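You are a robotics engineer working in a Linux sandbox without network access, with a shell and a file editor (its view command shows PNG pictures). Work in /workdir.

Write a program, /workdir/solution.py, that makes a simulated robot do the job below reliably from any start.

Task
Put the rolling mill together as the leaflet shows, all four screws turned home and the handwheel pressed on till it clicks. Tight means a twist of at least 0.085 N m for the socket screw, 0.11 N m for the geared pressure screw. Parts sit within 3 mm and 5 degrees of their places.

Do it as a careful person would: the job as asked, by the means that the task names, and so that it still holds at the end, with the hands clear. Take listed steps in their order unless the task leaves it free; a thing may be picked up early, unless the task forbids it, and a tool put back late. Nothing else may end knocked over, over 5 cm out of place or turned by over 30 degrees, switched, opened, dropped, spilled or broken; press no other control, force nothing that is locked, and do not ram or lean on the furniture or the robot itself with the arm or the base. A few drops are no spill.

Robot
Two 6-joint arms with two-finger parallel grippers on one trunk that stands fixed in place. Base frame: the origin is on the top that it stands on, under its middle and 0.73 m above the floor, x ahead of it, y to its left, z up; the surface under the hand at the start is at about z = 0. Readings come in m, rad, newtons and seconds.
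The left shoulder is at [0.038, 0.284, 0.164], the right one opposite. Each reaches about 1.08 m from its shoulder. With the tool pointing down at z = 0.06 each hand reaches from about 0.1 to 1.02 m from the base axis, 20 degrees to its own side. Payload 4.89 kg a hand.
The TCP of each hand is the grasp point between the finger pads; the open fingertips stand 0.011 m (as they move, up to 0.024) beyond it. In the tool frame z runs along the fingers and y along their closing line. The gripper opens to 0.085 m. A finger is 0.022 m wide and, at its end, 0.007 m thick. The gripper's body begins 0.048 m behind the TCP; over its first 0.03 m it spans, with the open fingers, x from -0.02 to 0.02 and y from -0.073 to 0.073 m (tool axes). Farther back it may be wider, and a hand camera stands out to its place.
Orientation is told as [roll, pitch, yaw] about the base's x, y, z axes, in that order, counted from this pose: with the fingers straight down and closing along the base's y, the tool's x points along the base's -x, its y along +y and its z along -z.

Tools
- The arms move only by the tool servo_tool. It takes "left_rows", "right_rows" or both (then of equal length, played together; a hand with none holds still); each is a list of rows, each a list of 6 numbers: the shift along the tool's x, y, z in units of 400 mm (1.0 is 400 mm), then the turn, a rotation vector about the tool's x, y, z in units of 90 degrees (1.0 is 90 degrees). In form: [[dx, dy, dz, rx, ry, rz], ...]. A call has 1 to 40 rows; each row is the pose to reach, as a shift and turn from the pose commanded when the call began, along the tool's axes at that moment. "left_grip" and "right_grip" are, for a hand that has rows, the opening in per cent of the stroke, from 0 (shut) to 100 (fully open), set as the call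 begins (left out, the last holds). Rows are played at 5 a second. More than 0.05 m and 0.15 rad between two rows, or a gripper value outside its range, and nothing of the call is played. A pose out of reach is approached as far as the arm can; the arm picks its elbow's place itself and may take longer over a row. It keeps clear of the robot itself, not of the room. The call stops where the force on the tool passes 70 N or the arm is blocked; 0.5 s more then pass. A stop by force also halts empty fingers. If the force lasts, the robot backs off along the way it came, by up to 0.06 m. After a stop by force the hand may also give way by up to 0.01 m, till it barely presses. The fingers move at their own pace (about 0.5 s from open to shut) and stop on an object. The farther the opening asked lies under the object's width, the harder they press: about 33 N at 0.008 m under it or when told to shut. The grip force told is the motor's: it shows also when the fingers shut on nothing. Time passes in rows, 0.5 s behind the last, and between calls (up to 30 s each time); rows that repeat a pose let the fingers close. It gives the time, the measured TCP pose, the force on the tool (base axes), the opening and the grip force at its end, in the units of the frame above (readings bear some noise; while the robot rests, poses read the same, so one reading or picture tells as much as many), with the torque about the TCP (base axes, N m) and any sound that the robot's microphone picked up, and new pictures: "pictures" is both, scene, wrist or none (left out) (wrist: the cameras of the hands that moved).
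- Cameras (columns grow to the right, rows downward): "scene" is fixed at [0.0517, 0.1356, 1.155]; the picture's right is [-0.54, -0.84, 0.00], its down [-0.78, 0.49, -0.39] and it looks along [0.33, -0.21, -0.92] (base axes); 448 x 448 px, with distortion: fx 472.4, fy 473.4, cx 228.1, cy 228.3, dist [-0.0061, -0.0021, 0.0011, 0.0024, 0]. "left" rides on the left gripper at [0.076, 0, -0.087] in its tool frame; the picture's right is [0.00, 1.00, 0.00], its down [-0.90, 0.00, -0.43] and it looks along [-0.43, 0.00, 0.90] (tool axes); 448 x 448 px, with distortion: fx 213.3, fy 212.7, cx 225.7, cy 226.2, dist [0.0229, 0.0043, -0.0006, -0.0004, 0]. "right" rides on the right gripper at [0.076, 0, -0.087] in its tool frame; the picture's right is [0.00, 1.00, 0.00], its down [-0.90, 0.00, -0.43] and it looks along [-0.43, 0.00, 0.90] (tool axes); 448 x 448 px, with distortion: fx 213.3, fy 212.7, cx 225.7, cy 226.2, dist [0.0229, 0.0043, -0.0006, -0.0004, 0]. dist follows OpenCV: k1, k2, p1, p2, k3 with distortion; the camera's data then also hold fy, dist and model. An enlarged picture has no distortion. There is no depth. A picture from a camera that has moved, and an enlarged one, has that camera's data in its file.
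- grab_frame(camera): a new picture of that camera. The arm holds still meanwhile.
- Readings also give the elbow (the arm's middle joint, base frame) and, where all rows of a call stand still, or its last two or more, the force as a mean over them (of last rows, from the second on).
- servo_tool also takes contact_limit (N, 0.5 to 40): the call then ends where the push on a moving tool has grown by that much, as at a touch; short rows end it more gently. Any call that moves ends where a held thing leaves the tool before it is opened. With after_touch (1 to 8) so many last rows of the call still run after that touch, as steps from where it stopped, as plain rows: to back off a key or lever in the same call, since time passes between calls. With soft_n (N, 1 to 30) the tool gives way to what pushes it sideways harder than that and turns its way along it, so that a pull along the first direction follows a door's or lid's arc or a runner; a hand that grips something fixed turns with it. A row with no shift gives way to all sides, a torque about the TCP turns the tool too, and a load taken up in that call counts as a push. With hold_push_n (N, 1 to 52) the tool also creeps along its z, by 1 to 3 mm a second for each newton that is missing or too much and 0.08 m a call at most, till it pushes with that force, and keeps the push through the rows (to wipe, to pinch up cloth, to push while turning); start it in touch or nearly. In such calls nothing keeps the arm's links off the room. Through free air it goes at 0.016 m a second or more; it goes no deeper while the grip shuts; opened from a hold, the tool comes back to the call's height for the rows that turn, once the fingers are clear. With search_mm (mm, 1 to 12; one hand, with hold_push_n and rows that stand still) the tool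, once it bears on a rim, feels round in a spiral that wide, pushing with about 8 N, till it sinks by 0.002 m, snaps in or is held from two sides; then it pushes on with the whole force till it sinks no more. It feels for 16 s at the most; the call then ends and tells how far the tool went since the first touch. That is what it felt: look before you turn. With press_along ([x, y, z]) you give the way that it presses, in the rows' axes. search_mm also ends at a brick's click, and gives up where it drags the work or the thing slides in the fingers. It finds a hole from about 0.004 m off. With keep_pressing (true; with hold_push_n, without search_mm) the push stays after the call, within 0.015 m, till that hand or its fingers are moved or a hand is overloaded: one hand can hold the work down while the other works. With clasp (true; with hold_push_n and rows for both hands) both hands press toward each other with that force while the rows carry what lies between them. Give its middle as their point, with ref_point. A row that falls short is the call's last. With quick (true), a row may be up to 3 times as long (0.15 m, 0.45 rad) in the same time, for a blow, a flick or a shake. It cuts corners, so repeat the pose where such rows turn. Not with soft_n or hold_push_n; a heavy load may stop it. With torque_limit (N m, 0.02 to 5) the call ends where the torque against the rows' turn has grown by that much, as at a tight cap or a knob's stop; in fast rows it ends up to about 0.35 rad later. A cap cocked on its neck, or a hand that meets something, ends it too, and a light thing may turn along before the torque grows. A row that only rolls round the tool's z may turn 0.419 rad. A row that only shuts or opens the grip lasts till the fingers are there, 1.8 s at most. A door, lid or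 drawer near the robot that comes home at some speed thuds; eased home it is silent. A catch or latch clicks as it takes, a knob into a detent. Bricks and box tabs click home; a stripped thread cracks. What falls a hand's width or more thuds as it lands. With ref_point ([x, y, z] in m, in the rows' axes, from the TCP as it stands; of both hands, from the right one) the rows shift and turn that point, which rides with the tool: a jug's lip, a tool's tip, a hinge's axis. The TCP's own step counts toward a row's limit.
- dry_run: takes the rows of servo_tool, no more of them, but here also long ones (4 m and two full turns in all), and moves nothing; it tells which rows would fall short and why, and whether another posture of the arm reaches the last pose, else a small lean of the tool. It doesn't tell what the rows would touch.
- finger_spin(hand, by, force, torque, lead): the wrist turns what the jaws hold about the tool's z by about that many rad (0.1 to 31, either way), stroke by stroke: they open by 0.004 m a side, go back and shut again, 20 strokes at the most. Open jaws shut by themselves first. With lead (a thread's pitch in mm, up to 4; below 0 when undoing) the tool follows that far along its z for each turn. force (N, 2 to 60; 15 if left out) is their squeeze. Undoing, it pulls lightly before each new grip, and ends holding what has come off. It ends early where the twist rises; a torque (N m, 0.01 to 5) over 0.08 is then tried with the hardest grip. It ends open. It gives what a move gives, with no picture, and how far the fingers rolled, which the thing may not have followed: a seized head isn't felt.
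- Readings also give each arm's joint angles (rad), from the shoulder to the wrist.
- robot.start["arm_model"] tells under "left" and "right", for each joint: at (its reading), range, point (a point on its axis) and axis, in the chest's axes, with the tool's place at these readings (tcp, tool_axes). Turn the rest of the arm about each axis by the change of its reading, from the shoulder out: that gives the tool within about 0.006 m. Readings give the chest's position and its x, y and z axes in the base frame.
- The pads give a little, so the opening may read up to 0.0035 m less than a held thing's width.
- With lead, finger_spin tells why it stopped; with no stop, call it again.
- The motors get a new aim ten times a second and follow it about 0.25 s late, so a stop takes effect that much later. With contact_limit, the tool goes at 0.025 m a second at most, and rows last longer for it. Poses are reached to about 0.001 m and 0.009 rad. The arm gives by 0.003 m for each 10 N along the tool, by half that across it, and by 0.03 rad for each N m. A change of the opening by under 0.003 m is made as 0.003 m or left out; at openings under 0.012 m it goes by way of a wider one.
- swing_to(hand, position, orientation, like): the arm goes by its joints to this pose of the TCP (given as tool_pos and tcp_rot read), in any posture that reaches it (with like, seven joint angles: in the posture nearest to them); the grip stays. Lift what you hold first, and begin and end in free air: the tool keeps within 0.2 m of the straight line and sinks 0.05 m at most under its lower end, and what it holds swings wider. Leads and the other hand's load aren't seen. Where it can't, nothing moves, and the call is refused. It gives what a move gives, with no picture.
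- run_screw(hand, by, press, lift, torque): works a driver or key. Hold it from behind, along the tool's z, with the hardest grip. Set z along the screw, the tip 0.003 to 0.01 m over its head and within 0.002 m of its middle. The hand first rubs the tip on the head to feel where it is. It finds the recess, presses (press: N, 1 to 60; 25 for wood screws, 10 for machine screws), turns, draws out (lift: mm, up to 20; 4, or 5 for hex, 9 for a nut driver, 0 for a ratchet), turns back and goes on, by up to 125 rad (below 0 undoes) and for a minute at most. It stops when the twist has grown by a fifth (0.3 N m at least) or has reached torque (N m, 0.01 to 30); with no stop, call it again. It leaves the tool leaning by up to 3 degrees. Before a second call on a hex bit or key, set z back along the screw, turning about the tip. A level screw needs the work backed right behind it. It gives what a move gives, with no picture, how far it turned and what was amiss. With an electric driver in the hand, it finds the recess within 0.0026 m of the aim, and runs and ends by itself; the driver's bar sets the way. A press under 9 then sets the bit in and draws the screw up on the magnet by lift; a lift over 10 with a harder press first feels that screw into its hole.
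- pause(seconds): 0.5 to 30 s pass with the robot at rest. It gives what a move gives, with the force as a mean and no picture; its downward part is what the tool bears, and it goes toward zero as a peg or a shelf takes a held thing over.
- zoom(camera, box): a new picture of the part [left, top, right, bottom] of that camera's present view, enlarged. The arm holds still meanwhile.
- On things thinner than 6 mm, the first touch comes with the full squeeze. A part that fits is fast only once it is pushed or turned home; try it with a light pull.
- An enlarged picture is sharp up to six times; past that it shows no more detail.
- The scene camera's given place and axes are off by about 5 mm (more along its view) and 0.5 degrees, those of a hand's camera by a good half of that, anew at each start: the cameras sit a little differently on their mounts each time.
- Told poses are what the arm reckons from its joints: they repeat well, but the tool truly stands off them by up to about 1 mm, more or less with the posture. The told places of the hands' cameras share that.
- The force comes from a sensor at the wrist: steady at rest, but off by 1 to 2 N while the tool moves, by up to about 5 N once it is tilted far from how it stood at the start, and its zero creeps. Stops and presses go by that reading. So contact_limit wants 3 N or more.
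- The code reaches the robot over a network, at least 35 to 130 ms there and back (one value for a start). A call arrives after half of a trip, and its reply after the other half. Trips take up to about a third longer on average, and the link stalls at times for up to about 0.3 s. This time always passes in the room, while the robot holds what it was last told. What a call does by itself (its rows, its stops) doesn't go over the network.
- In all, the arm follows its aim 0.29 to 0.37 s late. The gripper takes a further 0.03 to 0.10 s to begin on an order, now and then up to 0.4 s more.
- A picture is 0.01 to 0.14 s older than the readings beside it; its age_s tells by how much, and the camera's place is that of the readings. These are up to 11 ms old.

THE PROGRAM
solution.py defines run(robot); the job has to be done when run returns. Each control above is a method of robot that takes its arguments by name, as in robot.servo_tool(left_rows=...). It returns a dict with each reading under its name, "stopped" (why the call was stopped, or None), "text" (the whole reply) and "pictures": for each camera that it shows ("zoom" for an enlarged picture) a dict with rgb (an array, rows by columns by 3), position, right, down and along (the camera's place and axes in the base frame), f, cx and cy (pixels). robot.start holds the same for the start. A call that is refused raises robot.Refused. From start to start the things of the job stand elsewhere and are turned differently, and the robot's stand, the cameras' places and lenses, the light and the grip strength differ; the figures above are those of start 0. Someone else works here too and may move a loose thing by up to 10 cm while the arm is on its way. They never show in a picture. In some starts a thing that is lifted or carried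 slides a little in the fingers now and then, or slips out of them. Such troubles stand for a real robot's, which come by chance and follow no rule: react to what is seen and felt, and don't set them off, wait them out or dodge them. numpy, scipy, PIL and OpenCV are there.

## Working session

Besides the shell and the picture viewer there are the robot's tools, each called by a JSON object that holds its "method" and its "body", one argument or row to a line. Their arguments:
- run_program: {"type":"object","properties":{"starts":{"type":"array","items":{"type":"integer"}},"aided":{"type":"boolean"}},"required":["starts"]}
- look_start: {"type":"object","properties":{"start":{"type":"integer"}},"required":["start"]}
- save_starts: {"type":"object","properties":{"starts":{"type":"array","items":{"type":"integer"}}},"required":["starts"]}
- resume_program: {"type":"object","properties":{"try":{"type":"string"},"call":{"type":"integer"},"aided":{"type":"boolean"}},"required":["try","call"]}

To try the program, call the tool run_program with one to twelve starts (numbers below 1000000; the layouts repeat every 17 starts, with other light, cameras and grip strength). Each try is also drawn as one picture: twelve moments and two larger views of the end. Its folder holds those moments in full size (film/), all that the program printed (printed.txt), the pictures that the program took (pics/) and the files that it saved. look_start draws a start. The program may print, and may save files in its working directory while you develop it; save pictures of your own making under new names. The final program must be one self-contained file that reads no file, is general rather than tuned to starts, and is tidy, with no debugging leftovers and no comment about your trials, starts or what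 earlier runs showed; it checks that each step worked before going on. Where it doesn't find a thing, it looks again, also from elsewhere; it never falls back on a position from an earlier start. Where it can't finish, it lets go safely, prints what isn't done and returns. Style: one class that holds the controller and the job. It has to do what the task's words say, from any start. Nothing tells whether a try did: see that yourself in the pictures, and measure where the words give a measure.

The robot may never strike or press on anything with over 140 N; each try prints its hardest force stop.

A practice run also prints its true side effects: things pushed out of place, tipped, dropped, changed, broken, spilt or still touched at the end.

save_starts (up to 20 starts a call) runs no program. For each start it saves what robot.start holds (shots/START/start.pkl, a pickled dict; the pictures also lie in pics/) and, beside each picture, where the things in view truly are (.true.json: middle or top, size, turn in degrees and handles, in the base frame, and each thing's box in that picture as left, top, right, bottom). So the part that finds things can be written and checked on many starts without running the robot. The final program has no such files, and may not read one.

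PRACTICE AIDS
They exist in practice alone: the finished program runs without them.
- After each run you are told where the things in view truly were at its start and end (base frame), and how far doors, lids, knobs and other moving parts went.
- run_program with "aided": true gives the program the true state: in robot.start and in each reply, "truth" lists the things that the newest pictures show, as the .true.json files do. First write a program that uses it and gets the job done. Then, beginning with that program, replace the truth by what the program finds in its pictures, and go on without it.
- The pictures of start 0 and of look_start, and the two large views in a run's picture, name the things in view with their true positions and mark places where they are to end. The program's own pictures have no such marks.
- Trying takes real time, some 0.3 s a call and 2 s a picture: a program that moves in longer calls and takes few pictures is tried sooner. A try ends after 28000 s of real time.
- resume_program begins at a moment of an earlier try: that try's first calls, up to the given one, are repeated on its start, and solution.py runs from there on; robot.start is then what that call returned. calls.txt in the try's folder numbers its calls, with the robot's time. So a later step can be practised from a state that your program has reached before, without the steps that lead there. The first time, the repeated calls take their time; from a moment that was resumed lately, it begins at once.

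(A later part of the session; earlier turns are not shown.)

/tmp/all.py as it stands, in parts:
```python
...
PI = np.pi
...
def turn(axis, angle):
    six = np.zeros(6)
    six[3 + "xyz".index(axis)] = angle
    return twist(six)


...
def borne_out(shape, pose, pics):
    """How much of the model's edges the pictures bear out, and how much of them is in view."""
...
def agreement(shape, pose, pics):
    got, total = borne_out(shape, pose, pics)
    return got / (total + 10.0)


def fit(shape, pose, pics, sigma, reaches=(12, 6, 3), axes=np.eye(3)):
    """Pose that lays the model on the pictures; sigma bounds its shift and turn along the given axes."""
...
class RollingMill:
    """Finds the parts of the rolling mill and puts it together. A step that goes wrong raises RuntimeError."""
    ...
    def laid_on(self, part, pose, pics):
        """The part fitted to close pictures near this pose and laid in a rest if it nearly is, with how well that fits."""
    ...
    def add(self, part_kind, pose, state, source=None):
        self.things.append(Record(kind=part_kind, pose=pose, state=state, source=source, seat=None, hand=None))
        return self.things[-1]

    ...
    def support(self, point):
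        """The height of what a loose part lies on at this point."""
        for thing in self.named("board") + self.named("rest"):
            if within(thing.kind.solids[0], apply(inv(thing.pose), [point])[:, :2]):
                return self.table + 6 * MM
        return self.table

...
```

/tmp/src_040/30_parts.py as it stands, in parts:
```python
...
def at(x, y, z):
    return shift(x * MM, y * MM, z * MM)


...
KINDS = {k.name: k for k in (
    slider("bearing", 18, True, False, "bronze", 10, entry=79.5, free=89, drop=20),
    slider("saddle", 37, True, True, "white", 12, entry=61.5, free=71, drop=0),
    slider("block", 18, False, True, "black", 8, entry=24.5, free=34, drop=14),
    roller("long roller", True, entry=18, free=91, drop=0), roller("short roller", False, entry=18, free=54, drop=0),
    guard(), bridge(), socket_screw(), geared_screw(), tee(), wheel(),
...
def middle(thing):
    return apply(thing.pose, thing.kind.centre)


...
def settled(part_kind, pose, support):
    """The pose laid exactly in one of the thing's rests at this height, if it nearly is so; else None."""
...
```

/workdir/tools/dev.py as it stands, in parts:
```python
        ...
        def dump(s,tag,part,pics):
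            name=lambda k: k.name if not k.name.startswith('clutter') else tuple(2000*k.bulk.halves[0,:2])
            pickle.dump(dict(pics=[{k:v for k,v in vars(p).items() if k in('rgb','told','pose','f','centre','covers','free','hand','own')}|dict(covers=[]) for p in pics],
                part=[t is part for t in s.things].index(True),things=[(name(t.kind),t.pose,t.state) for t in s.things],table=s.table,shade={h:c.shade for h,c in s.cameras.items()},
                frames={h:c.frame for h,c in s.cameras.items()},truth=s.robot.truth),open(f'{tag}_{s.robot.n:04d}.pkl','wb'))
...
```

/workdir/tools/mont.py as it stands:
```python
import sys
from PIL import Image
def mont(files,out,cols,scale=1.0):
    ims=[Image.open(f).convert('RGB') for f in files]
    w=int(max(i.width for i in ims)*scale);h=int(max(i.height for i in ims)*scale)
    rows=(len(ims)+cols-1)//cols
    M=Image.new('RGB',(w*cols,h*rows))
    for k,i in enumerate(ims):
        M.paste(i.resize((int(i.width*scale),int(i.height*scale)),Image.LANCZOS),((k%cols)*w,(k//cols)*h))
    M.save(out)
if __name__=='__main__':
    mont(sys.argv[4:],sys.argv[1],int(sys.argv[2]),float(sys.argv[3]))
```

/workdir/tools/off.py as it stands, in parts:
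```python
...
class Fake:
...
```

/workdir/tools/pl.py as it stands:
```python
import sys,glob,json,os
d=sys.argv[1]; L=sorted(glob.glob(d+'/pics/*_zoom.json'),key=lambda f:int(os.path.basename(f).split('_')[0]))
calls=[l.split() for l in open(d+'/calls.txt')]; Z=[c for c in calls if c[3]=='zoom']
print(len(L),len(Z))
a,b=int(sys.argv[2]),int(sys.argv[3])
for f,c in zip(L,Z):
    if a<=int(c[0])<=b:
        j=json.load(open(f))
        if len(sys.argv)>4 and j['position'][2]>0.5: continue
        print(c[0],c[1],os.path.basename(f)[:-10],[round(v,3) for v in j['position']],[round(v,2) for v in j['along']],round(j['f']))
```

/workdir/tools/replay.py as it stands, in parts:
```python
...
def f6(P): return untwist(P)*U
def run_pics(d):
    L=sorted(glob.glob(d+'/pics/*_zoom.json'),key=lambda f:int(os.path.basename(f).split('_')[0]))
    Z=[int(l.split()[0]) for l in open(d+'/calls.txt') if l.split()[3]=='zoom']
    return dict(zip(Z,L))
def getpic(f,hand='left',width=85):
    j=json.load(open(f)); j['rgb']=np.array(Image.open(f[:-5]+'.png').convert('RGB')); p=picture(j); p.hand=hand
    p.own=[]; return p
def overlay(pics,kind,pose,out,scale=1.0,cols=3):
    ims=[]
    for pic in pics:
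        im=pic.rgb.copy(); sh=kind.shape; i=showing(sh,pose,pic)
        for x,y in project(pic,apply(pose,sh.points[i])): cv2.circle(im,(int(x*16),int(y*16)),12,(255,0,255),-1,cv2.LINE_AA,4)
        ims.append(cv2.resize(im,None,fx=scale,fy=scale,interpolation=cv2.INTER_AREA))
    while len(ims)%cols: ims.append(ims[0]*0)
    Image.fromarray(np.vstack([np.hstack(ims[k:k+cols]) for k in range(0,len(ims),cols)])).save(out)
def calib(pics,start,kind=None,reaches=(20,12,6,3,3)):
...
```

View /tmp/a.png

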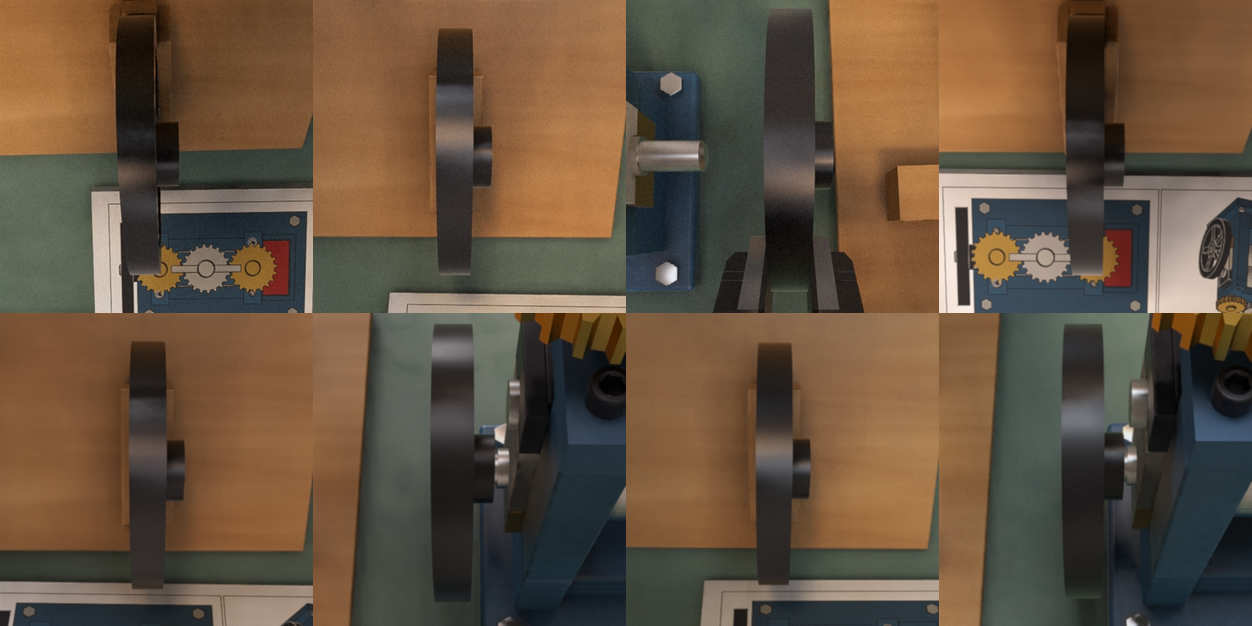

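```bash
cd /workdir && sed -n 1,122p src/40_posing.py; python tools/pl.py runs/040_start68 1 1130 1 | awk '$NF>470 && $NF<500' | head -20
```

```text
# ---------------------------------------------------------------- telling how a thing lies

OUTLINE, MARGIN = 20, 28


def spread_turns(count):
    """Turns that are spread evenly over all there are."""
    k = np.arange(count) + 0.5
    a, b, r, s = 2 * PI * k / np.sqrt(2), 2 * PI * k / 1.53375117, np.sqrt(k / count), np.sqrt(1 - k / count)
    return Rotation.from_quat(np.c_[r * np.sin(a), r * np.cos(a), s * np.sin(b), s * np.cos(b)]).as_matrix()


TURNS = spread_turns(4000)
SIDES = spread_turns(300)[:, 2]


def any_turns(part_kind):
    """All the ways that a thing can be turned, its symmetries aside."""
    return TURNS[np.einsum("nij,sji->ns", TURNS, np.array(part_kind.symmetries)[:, :3, :3]).argmax(1) == 0]


def resting_turns(part_kind, rest):
    return [(turn("z", yaw) @ rest)[:3, :3] for yaw in np.arange(0, 2 * PI / rest_symmetry(part_kind, rest) - 0.01, PI / 12)]


def lattice(part_kind, centre, halves, finest=0.0):
    """Places in a box, close enough together to look for this kind at each."""
    step = max(part_kind.radius / 10, finest)
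    ticks = [np.arange(-int(half / step), int(half / step) + 1) * step for half in halves]
    return centre + np.stack(np.meshgrid(*ticks), -1).reshape(-1, 3)


@functools.cache
def sketch(name, side):
    """Some of a kind's edge points that show from this side, their edges' directions, and points within it."""
    part_kind = KINDS[name]
    shape, normal = part_kind.shape, part_kind.shape.n1 + part_kind.shape.n2
    f1, f2 = shape.n1 @ SIDES[side] > 0, shape.n2 @ SIDES[side] > 0
    seen = np.flatnonzero(np.where(shape.sharp, f1 | f2, f1 != f2))
    seen = seen[~hidden(shape.solids, (shape.points + 0.06 * MM * normal)[seen], part_kind.centre + SIDES[side])]
    length = np.cumsum(shape.size[seen] * norm(np.cross(shape.along[seen], SIDES[side]), axis=1))
    seen = seen[np.searchsorted(length, (np.arange(72) + 0.5) / 72 * length[-1])]
    inward = -normal[seen] / norm(normal[seen], axis=1)[:, None] * 0.1 * part_kind.radius
    points = shape.points[seen] - part_kind.centre
    return np.vstack([points, (points + inward)[::2]]), shape.along[seen]


def clues(part_kind, pic, centre, shade, known):
    """Notes, at a scale that suits the kind, where unexplained edges run each of eight ways and where its material shows."""
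    pic.scale = min(1.0, OUTLINE * norm(pic.pose[:3, 3] - centre) / (part_kind.radius * pic.f))
    small = Record(rgb=cv2.resize(pic.rgb, None, fx=pic.scale, fy=pic.scale, interpolation=cv2.INTER_AREA))
    tones = cv2.resize(pic.tones, small.rgb.shape[1::-1], interpolation=cv2.INTER_AREA)
    right, down = (cv2.Sobel(tones, cv2.CV_32F, *order, scale=1 / 8) for order in ((1, 0), (0, 1)))
    slopes = np.array([norm(down * np.cos(a) - right * np.sin(a), axis=2) for a in np.arange(8) * PI / 8], np.float32)
    edges = (slopes - np.roll(slopes, 4, 0)).clip(0) ** 2
    edges /= edges + 0.03 ** 2
    explained = np.zeros_like(edges)
    for thing in known:
        shape, seen = thing.kind.shape, showing(thing.kind.shape, thing.pose, pic)
        a, b = (project(pic, apply(thing.pose, shape.points[seen] + s * MM * shape.along[seen])) * pic.scale for s in (-1.3, 1.3))
        for start, end, way in zip(np.int32(a), np.int32(b), bearing(b - a)):
            for k in (way - 1, way, way + 1):
                cv2.line(explained[k % 8], start.tolist(), end.tolist(), 0.85, 3)
    edges = np.array([cv2.GaussianBlur(cv2.dilate(e, np.ones((3, 3))), (0, 0), 0.8) for e in edges * (1 - explained)])
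    edges -= 0.6 * cv2.GaussianBlur(edges.mean(0), (0, 0), 4)
    sort_tones(small, shade, 0.5)
    material = np.max([small.looks[tone] for tone in part_kind.tones], axis=0)
    taken = silhouette([([s for s in t.kind.solids if s.tone in MISTAKEN_FOR[part_kind.tones[0]]], t.pose) for t in known], pic)
    free = (1 - silhouette(pic.own, pic)) * (True if pic.free is None else pic.free)
    taken, free = (cv2.resize(np.float32(mask), small.rgb.shape[1::-1]) for mask in (taken, free))
    pic.clues = np.vstack([edges, [(material - 0.4) * (1 - 0.7 * taken)]]) * free


def bearing(along):
    """Which of eight ways lines in a picture run."""
    return np.round(np.arctan2(along[:, 1], along[:, 0]) * 8 / PI).astype(int) % 8


def likely_poses(part_kind, pics, turns, places):
    """For each turn and each patch of places, how well the thing fits the pictures' clues at best, and its pose there."""
    found, patches = [], ((places - places.min(0)) // 0.07) @ [1, 50, 2500]
    for patch in np.unique(patches):
        spots, views = places[patches == patch], []
        for pic in pics:
            xy = np.int32(project(pic, spots) * pic.scale)
            corner, size = xy.min(0), np.ptp(xy, axis=0) + 1
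            move = np.float32([[1, 0, MARGIN - corner[0]], [0, 1, MARGIN - corner[1]]])
            window = np.array([cv2.warpAffine(layer, move, (size + 2 * MARGIN).tolist()) for layer in pic.clues])
            views.append((np.lib.stride_tricks.sliding_window_view(window, size[::-1], (1, 2)), (xy - corner) @ [1, size[0]],
                          (project(pic, spots.mean(0) + MM * np.eye(3)) - project(pic, spots.mean(0))) * pic.scale / MM,
                          pic.pose[:3, 3] - spots.mean(0)))
        for rotation in turns:
            scores = 0.0
            for windows, index, slope, eye in views:
                points, along = sketch(part_kind.name, np.argmax(SIDES @ (eye @ rotation)))
                x, y = np.int32(points @ rotation.T @ slope + MARGIN + 0.5).clip(0, 2 * MARGIN).T
                layers = np.r_[bearing(along @ rotation.T @ slope), np.full(len(points) - len(along), 8)]
                scores = scores + windows[layers, y, x].mean(0).ravel()[index]
            pose = shift(*spots[scores.argmax()] - rotation @ part_kind.centre)
            pose[:3, :3] = rotation
            found.append((scores.max() / len(pics), pose))
    return found


def best_apart(part_kind, scored, count, least_apart):
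    """The best few of the scored poses that differ from one another."""
    kept = []
    for score, pose in sorted(scored, key=lambda s: -s[0])[:30 * count]:
        if len(kept) < count and all(difference(part_kind, pose, other) > least_apart for _, other in kept):
            kept.append((score, pose))
    return kept


def sharpened(part_kind, pics, pose):
    """A likely pose made more exact by trying small turns and shifts of it."""
    for step in (0.12, 0.08, 0.04):
        turns = [twist([0, 0, 0, *axis * step])[:3, :3] @ pose[:3, :3] for axis in (0 * X, X, -X, Y, -Y, Z, -Z)]
        places = lattice(part_kind, apply(pose, part_kind.centre), [0.11 * part_kind.radius] * 3)
        score, pose = max(likely_poses(part_kind, pics, turns, places), key=lambda s: s[0])
    return score, pose
477 477
64 67.0 070 [0.426, -0.096, 0.342] [-0.44, 0.27, -0.85] 490
67 69.7 073 [0.493, 0.003, 0.313] [-0.64, -0.39, -0.66] 490
70 72.2 077 [0.383, 0.092, 0.298] [-0.03, -0.81, -0.58] 490
73 75.6 080 [0.35, -0.066, 0.346] [0.43, 0.0, -0.9] 490
76 77.3 084 [0.22, -0.066, 0.299] [0.81, 0.0, -0.58] 490
79 80.7 087 [0.382, -0.225, 0.299] [-0.02, 0.81, -0.59] 490
97 103.2 109 [0.302, -0.032, 0.269] [0.43, 0.0, -0.9] 494
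125 140.2 141 [0.303, -0.126, 0.269] [0.43, -0.0, -0.9] 494
144 162.0 163 [0.275, 0.231, 0.232] [0.02, -0.43, -0.9] 489
153 174.9 173 [0.378, -0.004, 0.271] [0.01, -0.43, -0.9] 494
234 283.0 262 [0.379, -0.157, 0.27] [-0.0, 0.43, -0.9] 494
264 319.6 294 [0.303, -0.032, 0.271] [0.43, 0.0, -0.9] 499
290 353.0 322 [0.302, -0.126, 0.272] [0.43, -0.01, -0.9] 499
317 385.6 351 [0.378, 0.068, 0.353] [0.01, -0.43, -0.9] 494
346 425.7 382 [0.379, -0.003, 0.262] [0.0, -0.43, -0.9] 474
402 490.3 440 [0.382, 0.061, 0.33] [-0.02, -0.71, -0.7] 490
405 493.9 443 [0.248, -0.071, 0.331] [0.71, 0.0, -0.7] 490
408 497.3 446 [0.383, -0.201, 0.33] [-0.02, 0.71, -0.7] 490
413 507.8 452 [0.405, -0.086, 0.358] [-0.37, 0.22, -0.9] 490
```

```bash
cd /workdir && python tools/pl.py runs/040_start68 400 1125 1 | awk '{printf "%s:%s:%s%s%s:%s  ", $1,int($2),$4,$5,$6,$NF}' | sed 's/0\././g' | head -c 7000
```

```text
477:477::477  402:490:[.382,.061,.33]:490  405:493:[.248,-.071,.331]:490  408:497:[.383,-.201,.33]:490  413:507:[.405,-.086,.358]:490  416:520:[.357,-.032,.347]:1294  419:523:[.458,.026,.311]:1293  422:525:[.435,.103,.277]:1293  423:527:[.435,.103,.277]:904  424:527:[.435,.103,.277]:1294  427:530:[.354,-.033,.339]:1293  428:530:[.354,-.033,.339]:886  429:530:[.354,-.033,.339]:1293  432:534:[.295,.068,.303]:1294  433:534:[.295,.068,.303]:887  434:535:[.295,.068,.303]:1294  437:537:[.384,.06,.33]:490  440:540:[.248,-.07,.329]:490  443:544:[.383,-.202,.33]:490  448:554:[.406,-.086,.358]:490  451:567:[.409,-.064,.337]:1293  454:570:[.458,.025,.31]:1294  457:573:[.356,.029,.337]:1293  461:581:[.413,.066,.31]:1293  464:584:[.472,-.035,.31]:1293  467:588:[.355,.027,.337]:1293  470:592:[.356,-.054,.367]:1290  479:611:[.35,-.029,.304]:1289  480:612:[.35,-.029,.304]:534  489:623:[.349,-.03,.352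]:994  490:623:[.349,-.03,.352]:1289  495:630:[.377,-.105,.286]:770  496:630:[.377,-.105,.286]:1289  547:744:[.319,-.101,.296]:823  548:744:[.319,-.101,.296]:1289  554:760:[.425,-.094,.357]:454  557:762:[.384,-.223,.314]:453  560:766:[.35,-.065,.362]:453  563:769:[.221,-.064,.314]:453  566:772:[.384,.093,.314]:453  569:777:[.467,-.193,.147]:278  570:777:[.467,-.193,.147]:1293  573:779:[.443,-.296,.209]:280  574:779:[.443,-.296,.209]:1294  577:787:[.442,-.294,.209]:280  578:787:[.442,-.294,.209]:1294  581:790:[.467,-.19,.147]:278  582:790:[.468,-.19,.147]:1294  599:831:[.347,-.26,.18]:278  600:831:[.347,-.26,.18]:1294  603:833:[.443,-.253,.205]:320  604:834:[.443,-.253,.206]:1289  627:856:[.389,-.329,.218]:278  628:856:[.389,-.329,.218]:1294  631:860:[.39,-.212,.182]:278  632:860:[.39,-.212,.182]:1294  635:865:[.39,-.211,.182]:278  636:865:[.39,-.211,.182]:1294  639:867:[.444,-.297,.208]:278  640:868:[.444,-.297,.208]:1294  643:878:[.443,-.297,.208]:278  644:878:[.443,-.297,.208]:1293  647:881:[.468,-.195,.148]:278  648:882:[.468,-.195,.148]:1294  657:905:[.39,-.328,.218]:278  658:906:[.39,-.328,.218]:1293  661:910:[.391,-.211,.182]:278  662:910:[.391,-.211,.182]:1293  679:957:[.524,-.179,.147]:278  680:957:[.524,-.179,.147]:1294  683:959:[.465,-.249,.219]:314  684:959:[.465,-.249,.219]:1290  708:981:[.39,-.329,.218]:278  709:981:[.39,-.329,.218]:1293  712:985:[.39,-.213,.181]:278  713:985:[.39,-.213,.181]:1294  719:1003:[.45,-.226,.18]:280  720:1003:[.45,-.226,.18]:1293  723:1005:[.472,-.328,.218]:316  724:1006:[.472,-.328,.218]:1289  758:1047:[.33,-.315,.218]:278  759:1047:[.33,-.315,.218]:1294  762:1051:[.229,-.256,.182]:280  763:1051:[.229,-.256,.182]:1294  771:1067:[.175,-.314,.147]:280  772:1067:[.175,-.314,.147]:1293  777:1078:[.295,-.323,.23]:314  778:1078:[.295,-.323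,.23]:1290  789:1098:[.467,-.018,.127]:1289  790:1099:[.467,-.018,.127]:246  799:1109:[.466,-.018,.183]:528  800:1109:[.466,-.018,.183]:1201  806:1121:[.427,-.199,.286]:770  807:1121:[.427,-.199,.286]:1289  872:1260:[.48,-.124,.327]:936  873:1260:[.48,-.124,.327]:1289  879:1272:[.428,-.2,.286]:782  880:1272:[.428,-.2,.286]:1289  902:1305:[.336,-.165,.296]:823  903:1305:[.336,-.165,.296]:1289  907:1313:[.41,-.298,.163]:291  908:1313:[.41,-.298,.163]:997  911:1317:[.419,-.179,.238]:324  912:1317:[.419,-.179,.238]:1110  920:1333:[.325,.02,.292]:796  921:1333:[.325,.021,.292]:584  933:1349:[.324,.02,.339]:955  934:1349:[.324,.02,.339]:1223  939:1357:[.417,-.099,.296]:770  940:1357:[.417,-.099,.296]:994  985:1459:[.41,-.102,.307]:823  986:1459:[.41,-.102,.307]:1037  991:1471:[.172,.007,.164]:997  994:1473:[.185,-.077,.212]:1110  1002:1488:[.308,-.057,.27]:783  1003:1488:[.308,-.057,.27]:459  1012:1501:[.307,-.056,.313]:885  1013:1501:[.307,-.056,.313]:1138  1018:1509:[.402,-.2,.296]:770  1019:1509:[.402,-.2,.296]:994  1060:1606:[.396,-.201,.308]:823  1061:1606:[.396,-.201,.308]:1037  1068:1619:[.459,-.33,.208]:294  1069:1619:[.459,-.331,.208]:854  1072:1621:[.471,-.424,.238]:316  1073:1621:[.471,-.424,.238]:937  1100:1655:[.397,-.443,.247]:294  1101:1655:[.397,-.443,.247]:870  1104:1658:[.29,-.38,.209]:294  1105:1658:[.29,-.38,.209]:870  1109:1666:[.459,-.332,.208]:294  1110:1666:[.459,-.332,.208]:870  1113:1668:[.473,-.425,.237]:316  1114:1668:[.473,-.425,.237]:937  1124:1691:[.377,-.158,.314]:629  1125:1691:[.377,-.158,.314]:598  
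```

```bash
cd /workdir && cat > /tmp/t1.py <<'EOF'
exec(open('/workdir/tools/replay.py').read())
P=run_pics('/workdir/runs/040_start68')
pics=[getpic(P[c],'right') for c in (554,557,560,563,566)]
fr,err,sc=calib(pics,at(378,-80,0),KINDS['bridged frame']); print(f6(fr),f6(err),sc)
K=KINDS['wheel']
pics=[getpic(P[c],'right') for c in (1140,1144)]
for p in pics: p.pose=p.told@err
wide=[getpic(P[c],'right') for c in (1139,1143)]
for p in wide: p.pose=p.told@err
B=KINDS['board']; bp=fit(B.shape,at(462,-295.5,0)@turn('z',0.017),wide,[0.005,0.005,0,0,0,0.05]); print('board',f6(bp),agreement(B.shape,bp,wide))
m=RollingMill(Fake(0)); m.frame=m.add(KINDS['bridged frame'],fr,'fixed'); m.table=fr[2,3]; m.add(B,bp,'fixed')
w=m.add(K,bp@at(0,0,53),'loose')
for name,pose in (('+y',bp@at(0,0,53)),('-y',bp@at(0,0,53)@turn('z',PI))):
    r=m.laid_on(w,pose,pics); print(name,f6(r.pose),r.score,r.merit,borne_out(K.shape,r.pose,pics),settled(K,r.pose,m.support(middle(w))) is not None)
    for f in K.flips:
        r2=m.laid_on(w,r.pose@f,pics); print('   flip',f6(r2.pose),r2.pose[1,1].round(2),r2.score,r2.merit,borne_out(K.shape,r2.pose,pics))
print(K.centre,[f6(r) for r in K.rests])
pickle.dump((fr,err,bp),open('/tmp/w68.pkl','wb'))
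EOF
python /tmp/t1.py; grep -n "def board" -A14 src/30_parts.py | cut -c1-200; grep -n "def difference" -A16 src/*.py | cut -d- -f3-;  grep -n "def levelled" -A16 src/*.py | cut -d- -f3-; grep -n "def phases" -A8 src/*.py | cut -d- -f3-
```

```text
[378.91 -80.72   0.96   0.09  -0.31  -0.4 ] [ 1.78  0.49  0.07 -0.04 -0.36  0.19] [np.float64(0.6), np.float64(0.59), np.float64(0.57), np.float64(0.5), np.float64(0.56)]
board [ 461.86 -296.11    0.      0.      0.      0.83] 0.3994139512285322
+y [ 463.14 -297.03   53.57    0.     -0.22    0.26] 0.5264295815548452 83.21275202928359 (np.float64(130.31545259791022), np.float64(237.54583929917987)) True
   flip [ 463.09 -297.17   53.5  -180.     -0.2    -0.77] -1.0 0.5038975962253375 89.81942874686459 (np.float64(149.78747801950317), np.float64(287.25777447947945))
   flip [ 463.15 -297.03   53.57   -0.4   179.6     0.  ] 1.0 0.5270186966869379 83.11152551222095 (np.float64(130.70105715902406), np.float64(238.00079765796943))
   flip [ 463.09 -297.17   53.5     0.77    0.   -179.87] -1.0 0.5038768289147355 89.81942875002159 (np.float64(149.7813058545385), np.float64(287.2577766220007))
-y [ 463.09 -297.18   53.5     0.93    0.   -179.88] 0.5039210373918708 90.18818581324476 (np.float64(149.6688523315458), np.float64(287.0085414694779)) True
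   flip [ 463.15 -297.03   53.57   -0.4   179.51    0.  ] 1.0 0.5250902652533952 83.35818465017442 (np.float64(130.34048615466725), np.float64(238.22491441879663))
   flip [ 463.08 -297.17   53.46 -180.     -0.2    -0.58] -1.0 0.5037395665813544 90.39273779404002 (np.float64(149.8747742106499), np.float64(287.5243243801159))
   flip [ 463.15 -297.03   53.57    0.     -0.49    0.26] 1.0 0.5250700455180053 83.35818464466664 (np.float64(130.33545562104055), np.float64(238.22489253306907))
[0. 0. 0.] [array([ 0.,  0., 47.,  0.,  0.,  0.]), array([ 0.,  0.,  6., 90.,  0.,  0.]), array([  0.,   0.,  14., -90.,  -0.,  -0.])]
190:def board():
191-    solids = [box(-232, 54, -186, 77, 0, 6, "wood"), box(-105, -83, -75.5, 49.5, 6, 27, "wood"),
192-              box(-218, -192, -168.5, -82.5, 6, 18, "wood"), box(-208, -168, 37, 43, 6, 13, "wood"),
193-              box(-208, -168, -23, -17, 6, 13, "wood"), box(-17, 13, -156, -126, 6, 47, "wood"),
194-              box(-30, 30, -13, -7, 6, 24, "wood"), box(-30, 30, 7, 13, 6, 24, "wood"),
195-              box(-10, 6, -169, -113, 108, 124, "yellow"), rod(3, 47, 108, "mixed", x=-2, y=-141)]
196-    return kind("board", solids, 5.0)
197-
198-
199-def leaflet():
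200-    sheet = kind("leaflet", [box(0, 4, -211, 211, 0, 303, "mixed", turn("y", 0.51))], 10.0)
201-    sheet.bulk = body([box(0, 130, -211, 211, 0, 303, "mixed", turn("y", 0.51))], 10)
202-    return sheet
203-
204-
src/35_finding.py:218:def difference(part_kind, a, b):
    """How far two poses of a thing differ, its symmetries aside."""
    centred = shift(*part_kind.centre)
    return min(apart(a @ centred, b @ symmetry @ centred) for symmetry in part_kind.symmetries)


def rest_symmetry(part_kind, rest):
    """How many times the resting thing looks the same in one turn about the vertical."""
    return sum((rest @ s @ inv(rest))[2, 2] > 0.999 for s in part_kind.symmetries)
src/30_parts.py:238:def levelled(part_kind, pose):
    """A round part's pose, turned about its axis so that one of the other axes lies level."""
    up = pose[2, :3]
    if part_kind.axis is None or abs(up["xyz".index(part_kind.axis)]) > 0.999:
        return pose
    return pose @ (turn("z", np.arctan2(up[1], up[0])) if part_kind.axis == "z" else turn("y", np.arctan2(up[0], up[2])))


def phases(part_kind):
    """Turns that are worth trying when a gear's teeth are to be laid on a picture."""
    steps = {"geared screw": (0, 1, 2), "tee": (0, -3, -2, -1, 1, 2, 3)}.get(part_kind.name, (0,))
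    return [turn("z", k * PI / 30) for k in steps]


def settled(part_kind, pose, support):
    """The pose laid exactly in one of the thing's rests at this height, if it nearly is so; else None."""
    for rest, symmetry in itertools.product(part_kind.rests, part_kind.symmetries):
src/30_parts.py:246:def phases(part_kind):
    """Turns that are worth trying when a gear's teeth are to be laid on a picture."""
    steps = {"geared screw": (0, 1, 2), "tee": (0, -3, -2, -1, 1, 2, 3)}.get(part_kind.name, (0,))
    return [turn("z", k * PI / 30) for k in steps]


def settled(part_kind, pose, support):
    """The pose laid exactly in one of the thing's rests at this height, if it nearly is so; else None."""
    for rest, symmetry in itertools.product(part_kind.rests, part_kind.symmetries):
```

```bash
cd /workdir && cat >> /tmp/t1.py <<'EOF'
a=m.laid_on(w,bp@at(0,0,53),pics).pose; b=m.laid_on(w,bp@at(0,0,53)@turn('z',PI),pics).pose
overlay(pics,K,a,'/tmp/a1.png',0.7,2); overlay(pics,K,b,'/tmp/a2.png',0.7,2)
for p in pics: print(borne_out(K.shape,a,[p]),borne_out(K.shape,b,[p]))
EOF
python /tmp/t1.py | tail -2; python tools/mont.py /tmp/a.png 2 1.0 /tmp/a1.png /tmp/a2.png
```

```text
(np.float64(97.1230572290919), np.float64(158.5101189657471)) (np.float64(121.70175080633197), np.float64(207.76168284237033))
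(np.float64(33.192395368818325), np.float64(79.03572033343276)) (np.float64(27.967101525213817), np.float64(79.24685862710756))
```

View /tmp/a.png

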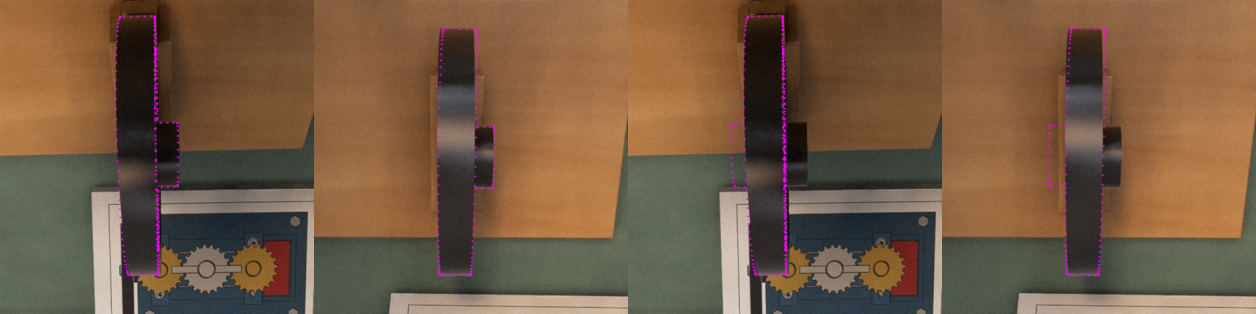

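```bash
cd /workdir && python tools/pl.py runs/040_start68 346 402 1; awk '$1>=360 && $1<=402' runs/040_start68/calls.txt | awk '{printf "%s:%s:%s ", $1,int($2),substr($4,1,1)}'; echo; python tools/pl.py runs/040_start68 402 500 1 | awk '{printf "%s=%s ",$1,$3}'
```

```text
477 477
346 425.7 382 [0.379, -0.003, 0.262] [0.0, -0.43, -0.9] 474
355 437.3 391 [0.378, -0.004, 0.309] [0.0, -0.42, -0.91] 509
356 437.4 392 [0.378, -0.004, 0.309] [0.0, -0.42, -0.91] 520
360 444.2 396 [0.194, -0.12, 0.202] [0.3, -0.52, -0.8] 278
361 444.4 397 [0.194, -0.12, 0.202] [0.3, -0.52, -0.8] 1294
366 448.8 403 [0.262, -0.239, 0.221] [-0.12, 0.2, -0.97] 324
367 448.9 404 [0.262, -0.239, 0.221] [-0.12, 0.2, -0.97] 1290
378 469.7 415 [0.49, -0.033, 0.194] [-0.94, -0.0, -0.34] 1289
379 470.2 416 [0.49, -0.033, 0.194] [-0.94, -0.0, -0.34] 369
388 480.9 426 [0.491, -0.034, 0.24] [-0.95, -0.0, -0.3] 737
389 481.0 427 [0.49, -0.034, 0.24] [-0.95, -0.0, -0.3] 1294
392 484.0 430 [0.353, -0.034, 0.339] [-0.29, 0.17, -0.94] 1294
393 484.1 431 [0.353, -0.034, 0.339] [-0.29, 0.17, -0.94] 886
394 484.2 432 [0.353, -0.034, 0.34] [-0.29, 0.17, -0.94] 1294
397 487.3 435 [0.455, 0.025, 0.303] [-0.7, -0.4, -0.59] 1293
398 487.4 436 [0.455, 0.025, 0.303] [-0.7, -0.41, -0.59] 886
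399 487.5 437 [0.455, 0.025, 0.303] [-0.7, -0.41, -0.59] 1293
402 490.3 440 [0.382, 0.061, 0.33] [-0.02, -0.71, -0.7] 490
360:444:z 361:444:z 362:444:d 363:446:s 364:446:d 365:448:s 366:448:z 367:448:z 368:452:s 369:455:s 370:456:s 371:458:s 372:459:s 373:460:s 374:462:s 375:462:d 376:467:s 377:469:s 378:469:z 379:470:z 380:471:s 381:472:s 382:474:s 383:475:s 384:476:s 385:477:s 386:479:s 387:480:s 388:480:z 389:481:z 390:481:d 391:484:s 392:484:z 393:484:z 394:484:z 395:484:d 396:487:s 397:487:z 398:487:z 399:487:z 400:487:d 401:490:s 402:490:z 
477= 402=440 405=443 408=446 413=452 416=455 419=458 422=461 423=462 424=463 427=467 428=468 429=469 432=472 433=473 434=474 437=477 440=480 443=483 448=488 451=492 454=495 457=498 461=502 464=505 467=508 470=511 479=521 480=522 489=531 490=532 495=538 496=539 
```

```bash
cd /workdir && P=runs/040_start68/pics; python tools/mont.py /tmp/a.png 6 0.48 $(for k in 404 415 416 427 430 435 440 455 458 461 467 472 477 492 495 498 502 505 508 511 521 532 539 ; do echo $P/${k}_zoom.png; done)
```

```text
(no output)
```

View /tmp/a.png

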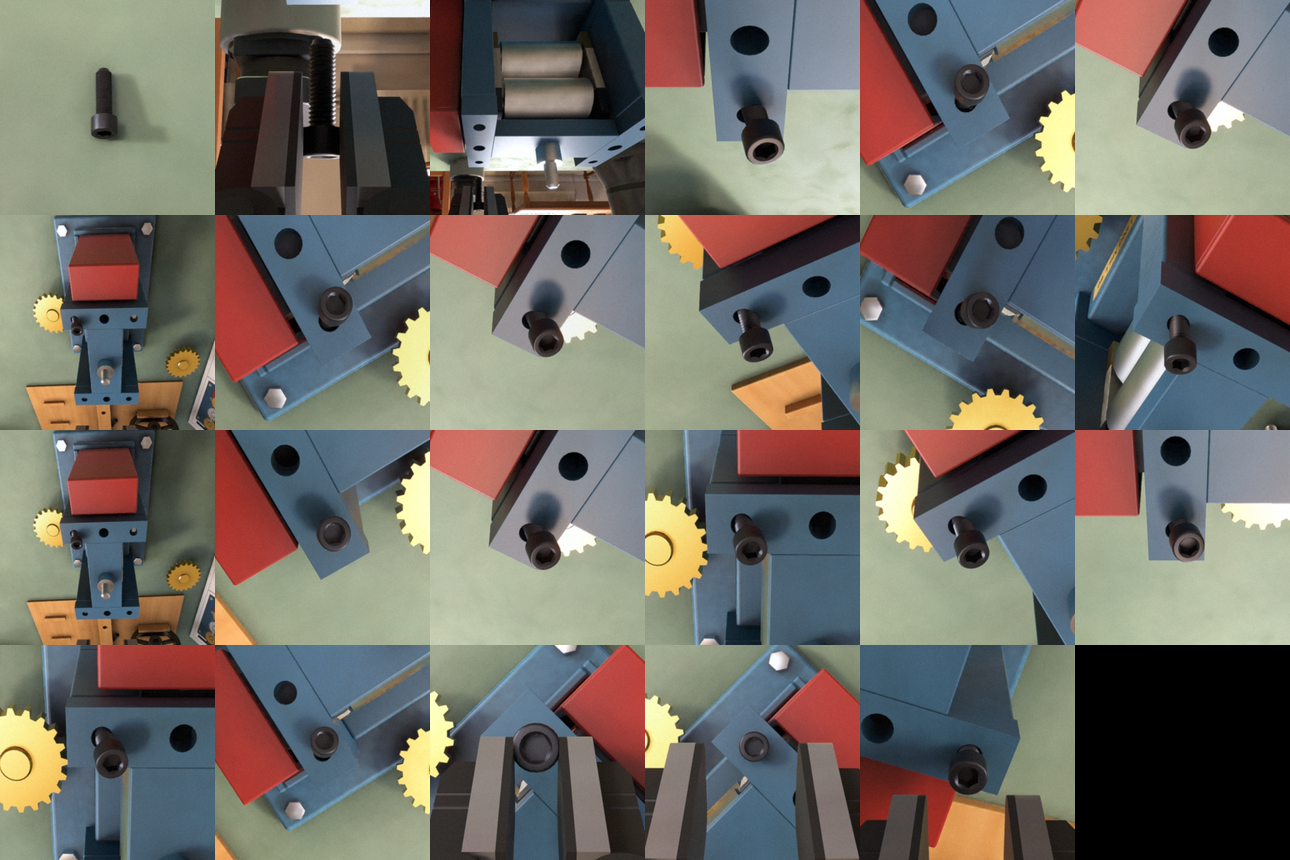

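```bash
cd /workdir && grep -h TROUBLE runs/03[347]*/log.txt | sed 's/.*TROUBLE //' | sort | uniq -c | sort -rn; sed -n 66,149p src/30_parts.py | cut -c1-210
```

```text
     14 the fingers find no hold on the socket screw
      5 the block slipped out
      5 the bearing slipped out
      3 the socket screw slipped out
      3 the fingers missed the socket screw
      3 the fingers missed the bearing
      3 the bearing is not where it was
      1 the wheel slipped out
      1 the tee is not where it was
      1 the socket screw is not turned home
      1 the fingers missed the tee
      1 the bridge slipped out
    middle = Z * height / 2
    grasps = grips(Z * height, Y, -Z, 31, [hold], [0], True) + grips(middle, Y, -Z, 31, [4, 0, -4], ALL_ROUND)
    grasps += grips(middle + 10 * Y, X, -Z, 34, [4, 0, -4], ALL_ROUND, cost=1.0)
    for (a, b), side in itertools.product(itertools.permutations(np.diag([34, 31, height]), 2), (1, -1)):
        diagonal, edge = a + side * b, cross(a / norm(a), b / norm(b))
        grasps += grips(middle, diagonal / norm(diagonal), edge, norm(diagonal), [2], range(-45, 46, 15), cost=2.0)
    flips = [np.eye(4)] + [at(0, 0, height) @ turn("x", PI)] * (top and bottom)
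    return kind(name, solids, 1.5, grasps, [s @ f for s in spins("z", 2) for f in flips],
                ON_SIX_SIDES[:3 if top and bottom else 4], **more)


def roller(name, stub, **more):
    solids = [rod(18, -30, 30, "steel", ALONG_Y), rod(7, -66, 65, "steel", ALONG_Y),
              rod(19.5, 65, 77, "black", ALONG_Y)] + [rod(6, -87, -66, "steel", ALONG_Y)] * stub
    grasps = grips(0 * Z, X, -Z, 36, [10, 7], [0], True) + grips(0 * Z, X, -Z, 36, [7], [-45, -30, -15, 15, 30, 45])
    grasps += grips(0 * Z, Y, -Z, 60, [-8.5], [0], cost=1.5, asides=(0, -4, 4))
    return kind(name, solids, 2.5, grasps, spins("y", 24), axis="y", **more)


def guard():
    solids = [prism([(27, -13), (27, 13), (-27, 13), (-27, -13), (-24.3, -13), (-24.3, 10.3), (24.3, 10.3),
                     (24.3, -13)], 0, 115.3, "red"), box(-27, 27, -13, 13, 115.3, 118, "red")]
    grasps = grips(118 * Z, X, -Z, 54, [22], [0], True) + grips(118 * Z, X, -Z, 54, [12], [0], True, 0.8)
    for height in (104, 80, 14):
        grasps += grips(height * Z + 3 * Y, X, -Z, 54, [6, 2], ALL_ROUND, cost=abs(height - 100) / 60)
    for x, height in itertools.product((-20, 20), (109, 12)):
        grasps += grips(x * X + height * Z, Y, -Z, 26, [9], ALL_ROUND, cost=0.7)
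    rests = [np.eye(4)] + [turn(axis, angle) for axis in "xy" for angle in (PI / 2, -PI / 2)] + [UPSIDE_DOWN]
    return kind("guard", solids, 3.0, grasps, rests=rests, entry=113, free=126, drop=0)


def bridge():
    solids = [box(-16, 16, -38, 38, 0, 12, "blue"), rod(8, 12, 24, "steel"), rod(4, 24, 40, "steel")]
    for y in (-47, 47):
        holes = [circle(3.4, -25, y, 16), circle(4.2, 0, y, 16), circle(3.4, 25, y, 16)]
        solids.append(box(-36, 36, y - 9, y + 9, 0, 12, "blue", holes=holes))
    grasps = grips(6 * Z, X, -Z, 32, [4, 2], [0], True) + grips(6 * Z, X, -Z, 32, [-1, -3], [-45, -30, -15, 15, 30, 45])
    grasps += grips(19 * Z, Y, -Z, 16, [5, 2], range(-60, 61, 15), cost=0.7)
    grasps += grips(19 * Z, X, -Z, 16, [5], [-30, 0, 30], cost=0.7)
    for x in (-27, 27):
        grasps += grips(x * X + 47 * Y + 6 * Z, Y, -Z, 18, [6, 3], ALL_ROUND, cost=1.5, asides=OFF_CENTRE)
    rests = [np.eye(4), turn("y", PI / 2), turn("y", np.radians(139)), turn("x", np.radians(152)), turn("x", PI / 2)]
    return kind("bridge", solids, 2.0, grasps, spins("z", 2), rests, entry=9, free=9, drop=0)


def socket_screw():
    solids = [rod(3, 0.8, 20, "dark"), rod(5, 20, 26, "dark"), rod(2.3, 0, 0.8, "dark")]
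    grasps = []
    for lean, along in ((30, 21.6), (45, 23.3), (60, 26.0), (75, 29.0)):
        corner = np.array([-1.45 - 0.1 * along, 0, along])
        grasps += grips(corner + 11 * apply(turn("y", np.radians(lean)), X), Y, -Z, 10, [0], [lean], True)
    grasps += grips(23 * Z, Y, -X, 10, [4.1, 2.9, 1.7], [-6])
    for along, side, lean in itertools.product((2, 6, 11, 16, 21, 25), (1, -1), (0, 15, 30, 45)):
        middle_held = along + side * min(11, 1.5 / np.tan(np.radians(lean + 1)))
        if 2 < middle_held < 25:
            depths = [2 + 0.1 * along, 1 + 0.07 * along][:1 + (along > 10)]
            grasps += grips(along * Z, Y, -X, 10, depths, [side * lean - 6], cost=lean / 20 + abs(middle_held - 22) / 15, asides=[10.5 * side])
    for aside, (swivel, slant) in itertools.product(range(-10, 11, 2), [(0, -0.4), (0, 0.25)]
                                                    + [(s, -0.1) for s in np.radians(range(-60, 61, 15))]):
        x, y, z = (turn("y", slant) @ turn("x", swivel))[:3, :3].T
        if abs(aside + 13 * y[2]) < 11.5 and abs(aside - 13 * y[2]) < 12:
            grasps += grips(13 * Z + aside * y, z, -x, 26, [3.1, 2], [0], cost=2.5 + abs(aside) / 10 + 3 * abs(slant + 0.1))
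    grasps += grips(6 * Z, Y, Z, 6, [2], [-45, 45], cost=2.0, asides=OFF_CENTRE)
    return kind("socket screw", solids, 0.8, grasps, spins("z", 24), [turn("y", np.radians(-84)), UPSIDE_DOWN], 1, "z",
                entry=20, free=20, drop=14.5, proud=5.2, fair=0.28,
                thread=Record(pitch=1.0, width=10, tips=21.2, floor=20, twist=0.095, beyond=0.3))


def geared_screw():
    solids = [rod(4, 0, 30, "steel"), prism(cog(20, 21.6, 24.6, 4, 2), 30, 40, "brass"), rod(8, 40, 42, "brass")]
    grasps = grips(35 * Z, Y, -Z, 45, [5], [0, -15, 15, -30, 30, -45, 45, -60, 60], True)
    grasps += grips(35 * Z, Y, -Z, 45, [3], range(-180, 180, 30), cost=1.0, asides=OFF_CENTRE)
    grasps += grips(12 * Z, Y, Z, 8, [4], [-75, -60, -45, 45, 60, 75], cost=0.5, asides=OFF_CENTRE)
    rests = [np.eye(4), turn("y", np.radians(57)), turn("y", PI / 2), UPSIDE_DOWN]
    return kind("geared screw", solids, 1.5, grasps, spins("z", 24), rests, 2, "z",
                entry=17, free=17, drop=0, proud=8.0, thread=Record(pitch=1.25, width=45, tips=32, floor=17, twist=0.16, beyond=0.0))


def tee():
    solids = [prism(cog(20, 21.6, 24.6, 4, 2), 0, 10, "steel", turn("z", 0.095)), rod(8.5, 10, 42, "steel"),
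              rod(3.5, -35, 35, "steel", at(0, 0, 35) @ ALONG_Y)]
    grasps = grips(30 * Z, X, -Z, 17, [10], [0, -15, 15, -30, 30], True) + grips(30 * Z, X, -Z, 17, [6], [-45, 45, -60, 60])
    for angle in np.radians([-50, -25, 25, 50]):
        across = np.array([np.cos(angle), np.sin(angle), 0])
```

```bash
cd /workdir && for f in runs/03[3479]*/log.txt; do awk -v f=$f '/grip socket/{g=$0} /inserted socket/{i=1; split(prev,a," "); last=prev} i&&/height socket/{sub(/.*grip socket screw/,"",g); sub(/.*height socket screw/,"",$0); print substr(f,6,11), substr(g,1,60), "| h", substr($0,1,16); i=0} {prev=$0}' $f; done | cut -c1-130 | head -60
```

```text
033_start35  right cost 2.88 open 30 tool z [-0.62 -0.13 -0.78] at [ 214 | h  [4.36 0.56] tru
033_start35  right cost 2.77 open 30 tool z [-0.03 -0.63 -0.78] at [ 461 | h  [3.27 0.65] tru
033_start37  left cost 4.66 open 30 tool z [ 0.09 -0.13 -0.99] at [ 119. | h  [5.56 0.5 ] tru
033_start37  left cost 2.87 open 30 tool z [ 0.44  0.45 -0.78] at [ 187. | h  [2.63 0.57] tru
033_start38  left cost 4.14 open 30 tool z [ 0.16  0.   -0.99] at [ 231. | h  [5.21 0.48] tru
033_start38  right cost 5.48 open 30 tool z [-0.35 -0.04 -0.94] at [ 495 | h  [5.64 0.59] tru
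033_start40  right cost 6.76 open 30 tool z [-0.06 -0.15 -0.99] at [ 286 | h  [8.44 0.18] tru
034_start39  right cost 4.99 open 30 tool z [-0.15  0.05 -0.99] at [ 202 | h  [5.18 0.62] tru
034_start39  right cost 2.80 open 30 tool z [ 0.18 -0.6  -0.78] at [452. | h  [3.72 0.66] tru
034_start41  right cost 3.83 open 30 tool z [ 0.11 -0.11 -0.99] at [233. | h  [4.91 0.52] tru
034_start43  right cost 3.84 open 30 tool z [ 0.11 -0.11 -0.99] at [233. | h  [4.52 0.57] tru
034_start43  right cost 4.03 open 30 tool z [ 0.11 -0.11 -0.99] at [234. | h  [6.14 0.47] tru
034_start45  left cost 5.38 open 30 tool z [ 0.03  0.15 -0.99] at [ 444. | h  [0.69 0.57] tru
034_start45  left cost 6.21 open 30 tool z [-0.11  0.11 -0.99] at [ 248. | h  [6.01 0.48] tru
037_start46  left cost 6.12 open 30 tool z [-0.16 -0.   -0.99] at [250.6 | h  [5.9  0.47] tru
037_start46  left cost 4.19 open 30 tool z [ 0.16  0.   -0.99] at [231.2 | h  [3.44 0.58] tru
037_start47  left cost 5.21 open 30 tool z [-0.59  0.22 -0.78] at [ 404. | h  [3.94 0.61] tru
037_start47  left cost 2.87 open 30 tool z [ 0.49  0.4  -0.78] at [220.6 | h  [3.51 0.58] tru
037_start49  right cost 6.30 open 22 tool z [-0.13  0.08 -0.99] at [ 320 | h  [2.47 0.54] tru
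037_start49  right cost 6.25 open 30 tool z [-0.16 -0.   -0.99] at [248. | h  [3.69 0.23] tru
037_start50  left cost 3.13 open 30 tool z [ 0.01 -0.63 -0.78] at [240.3 | h  [4.26 0.65] tru
037_start50  right cost 3.97 open 30 tool z [ 0.11 -0.11 -0.99] at [235. | h  [5.75 0.45] tru
039_start51  left cost 2.93 open 30 tool z [ 0.6   0.2  -0.78] at [ 277. | h  [3.3  0.58] tru
039_start55  left cost 3.83 open 30 tool z [ 0.63 -0.06 -0.78] at [ 289. | h  [3.1 0.6] true 
039_start61  right cost 3.91 open 30 tool z [-0.16  0.   -0.99] at [ 528 | h  [3.88 0.56] tru
```

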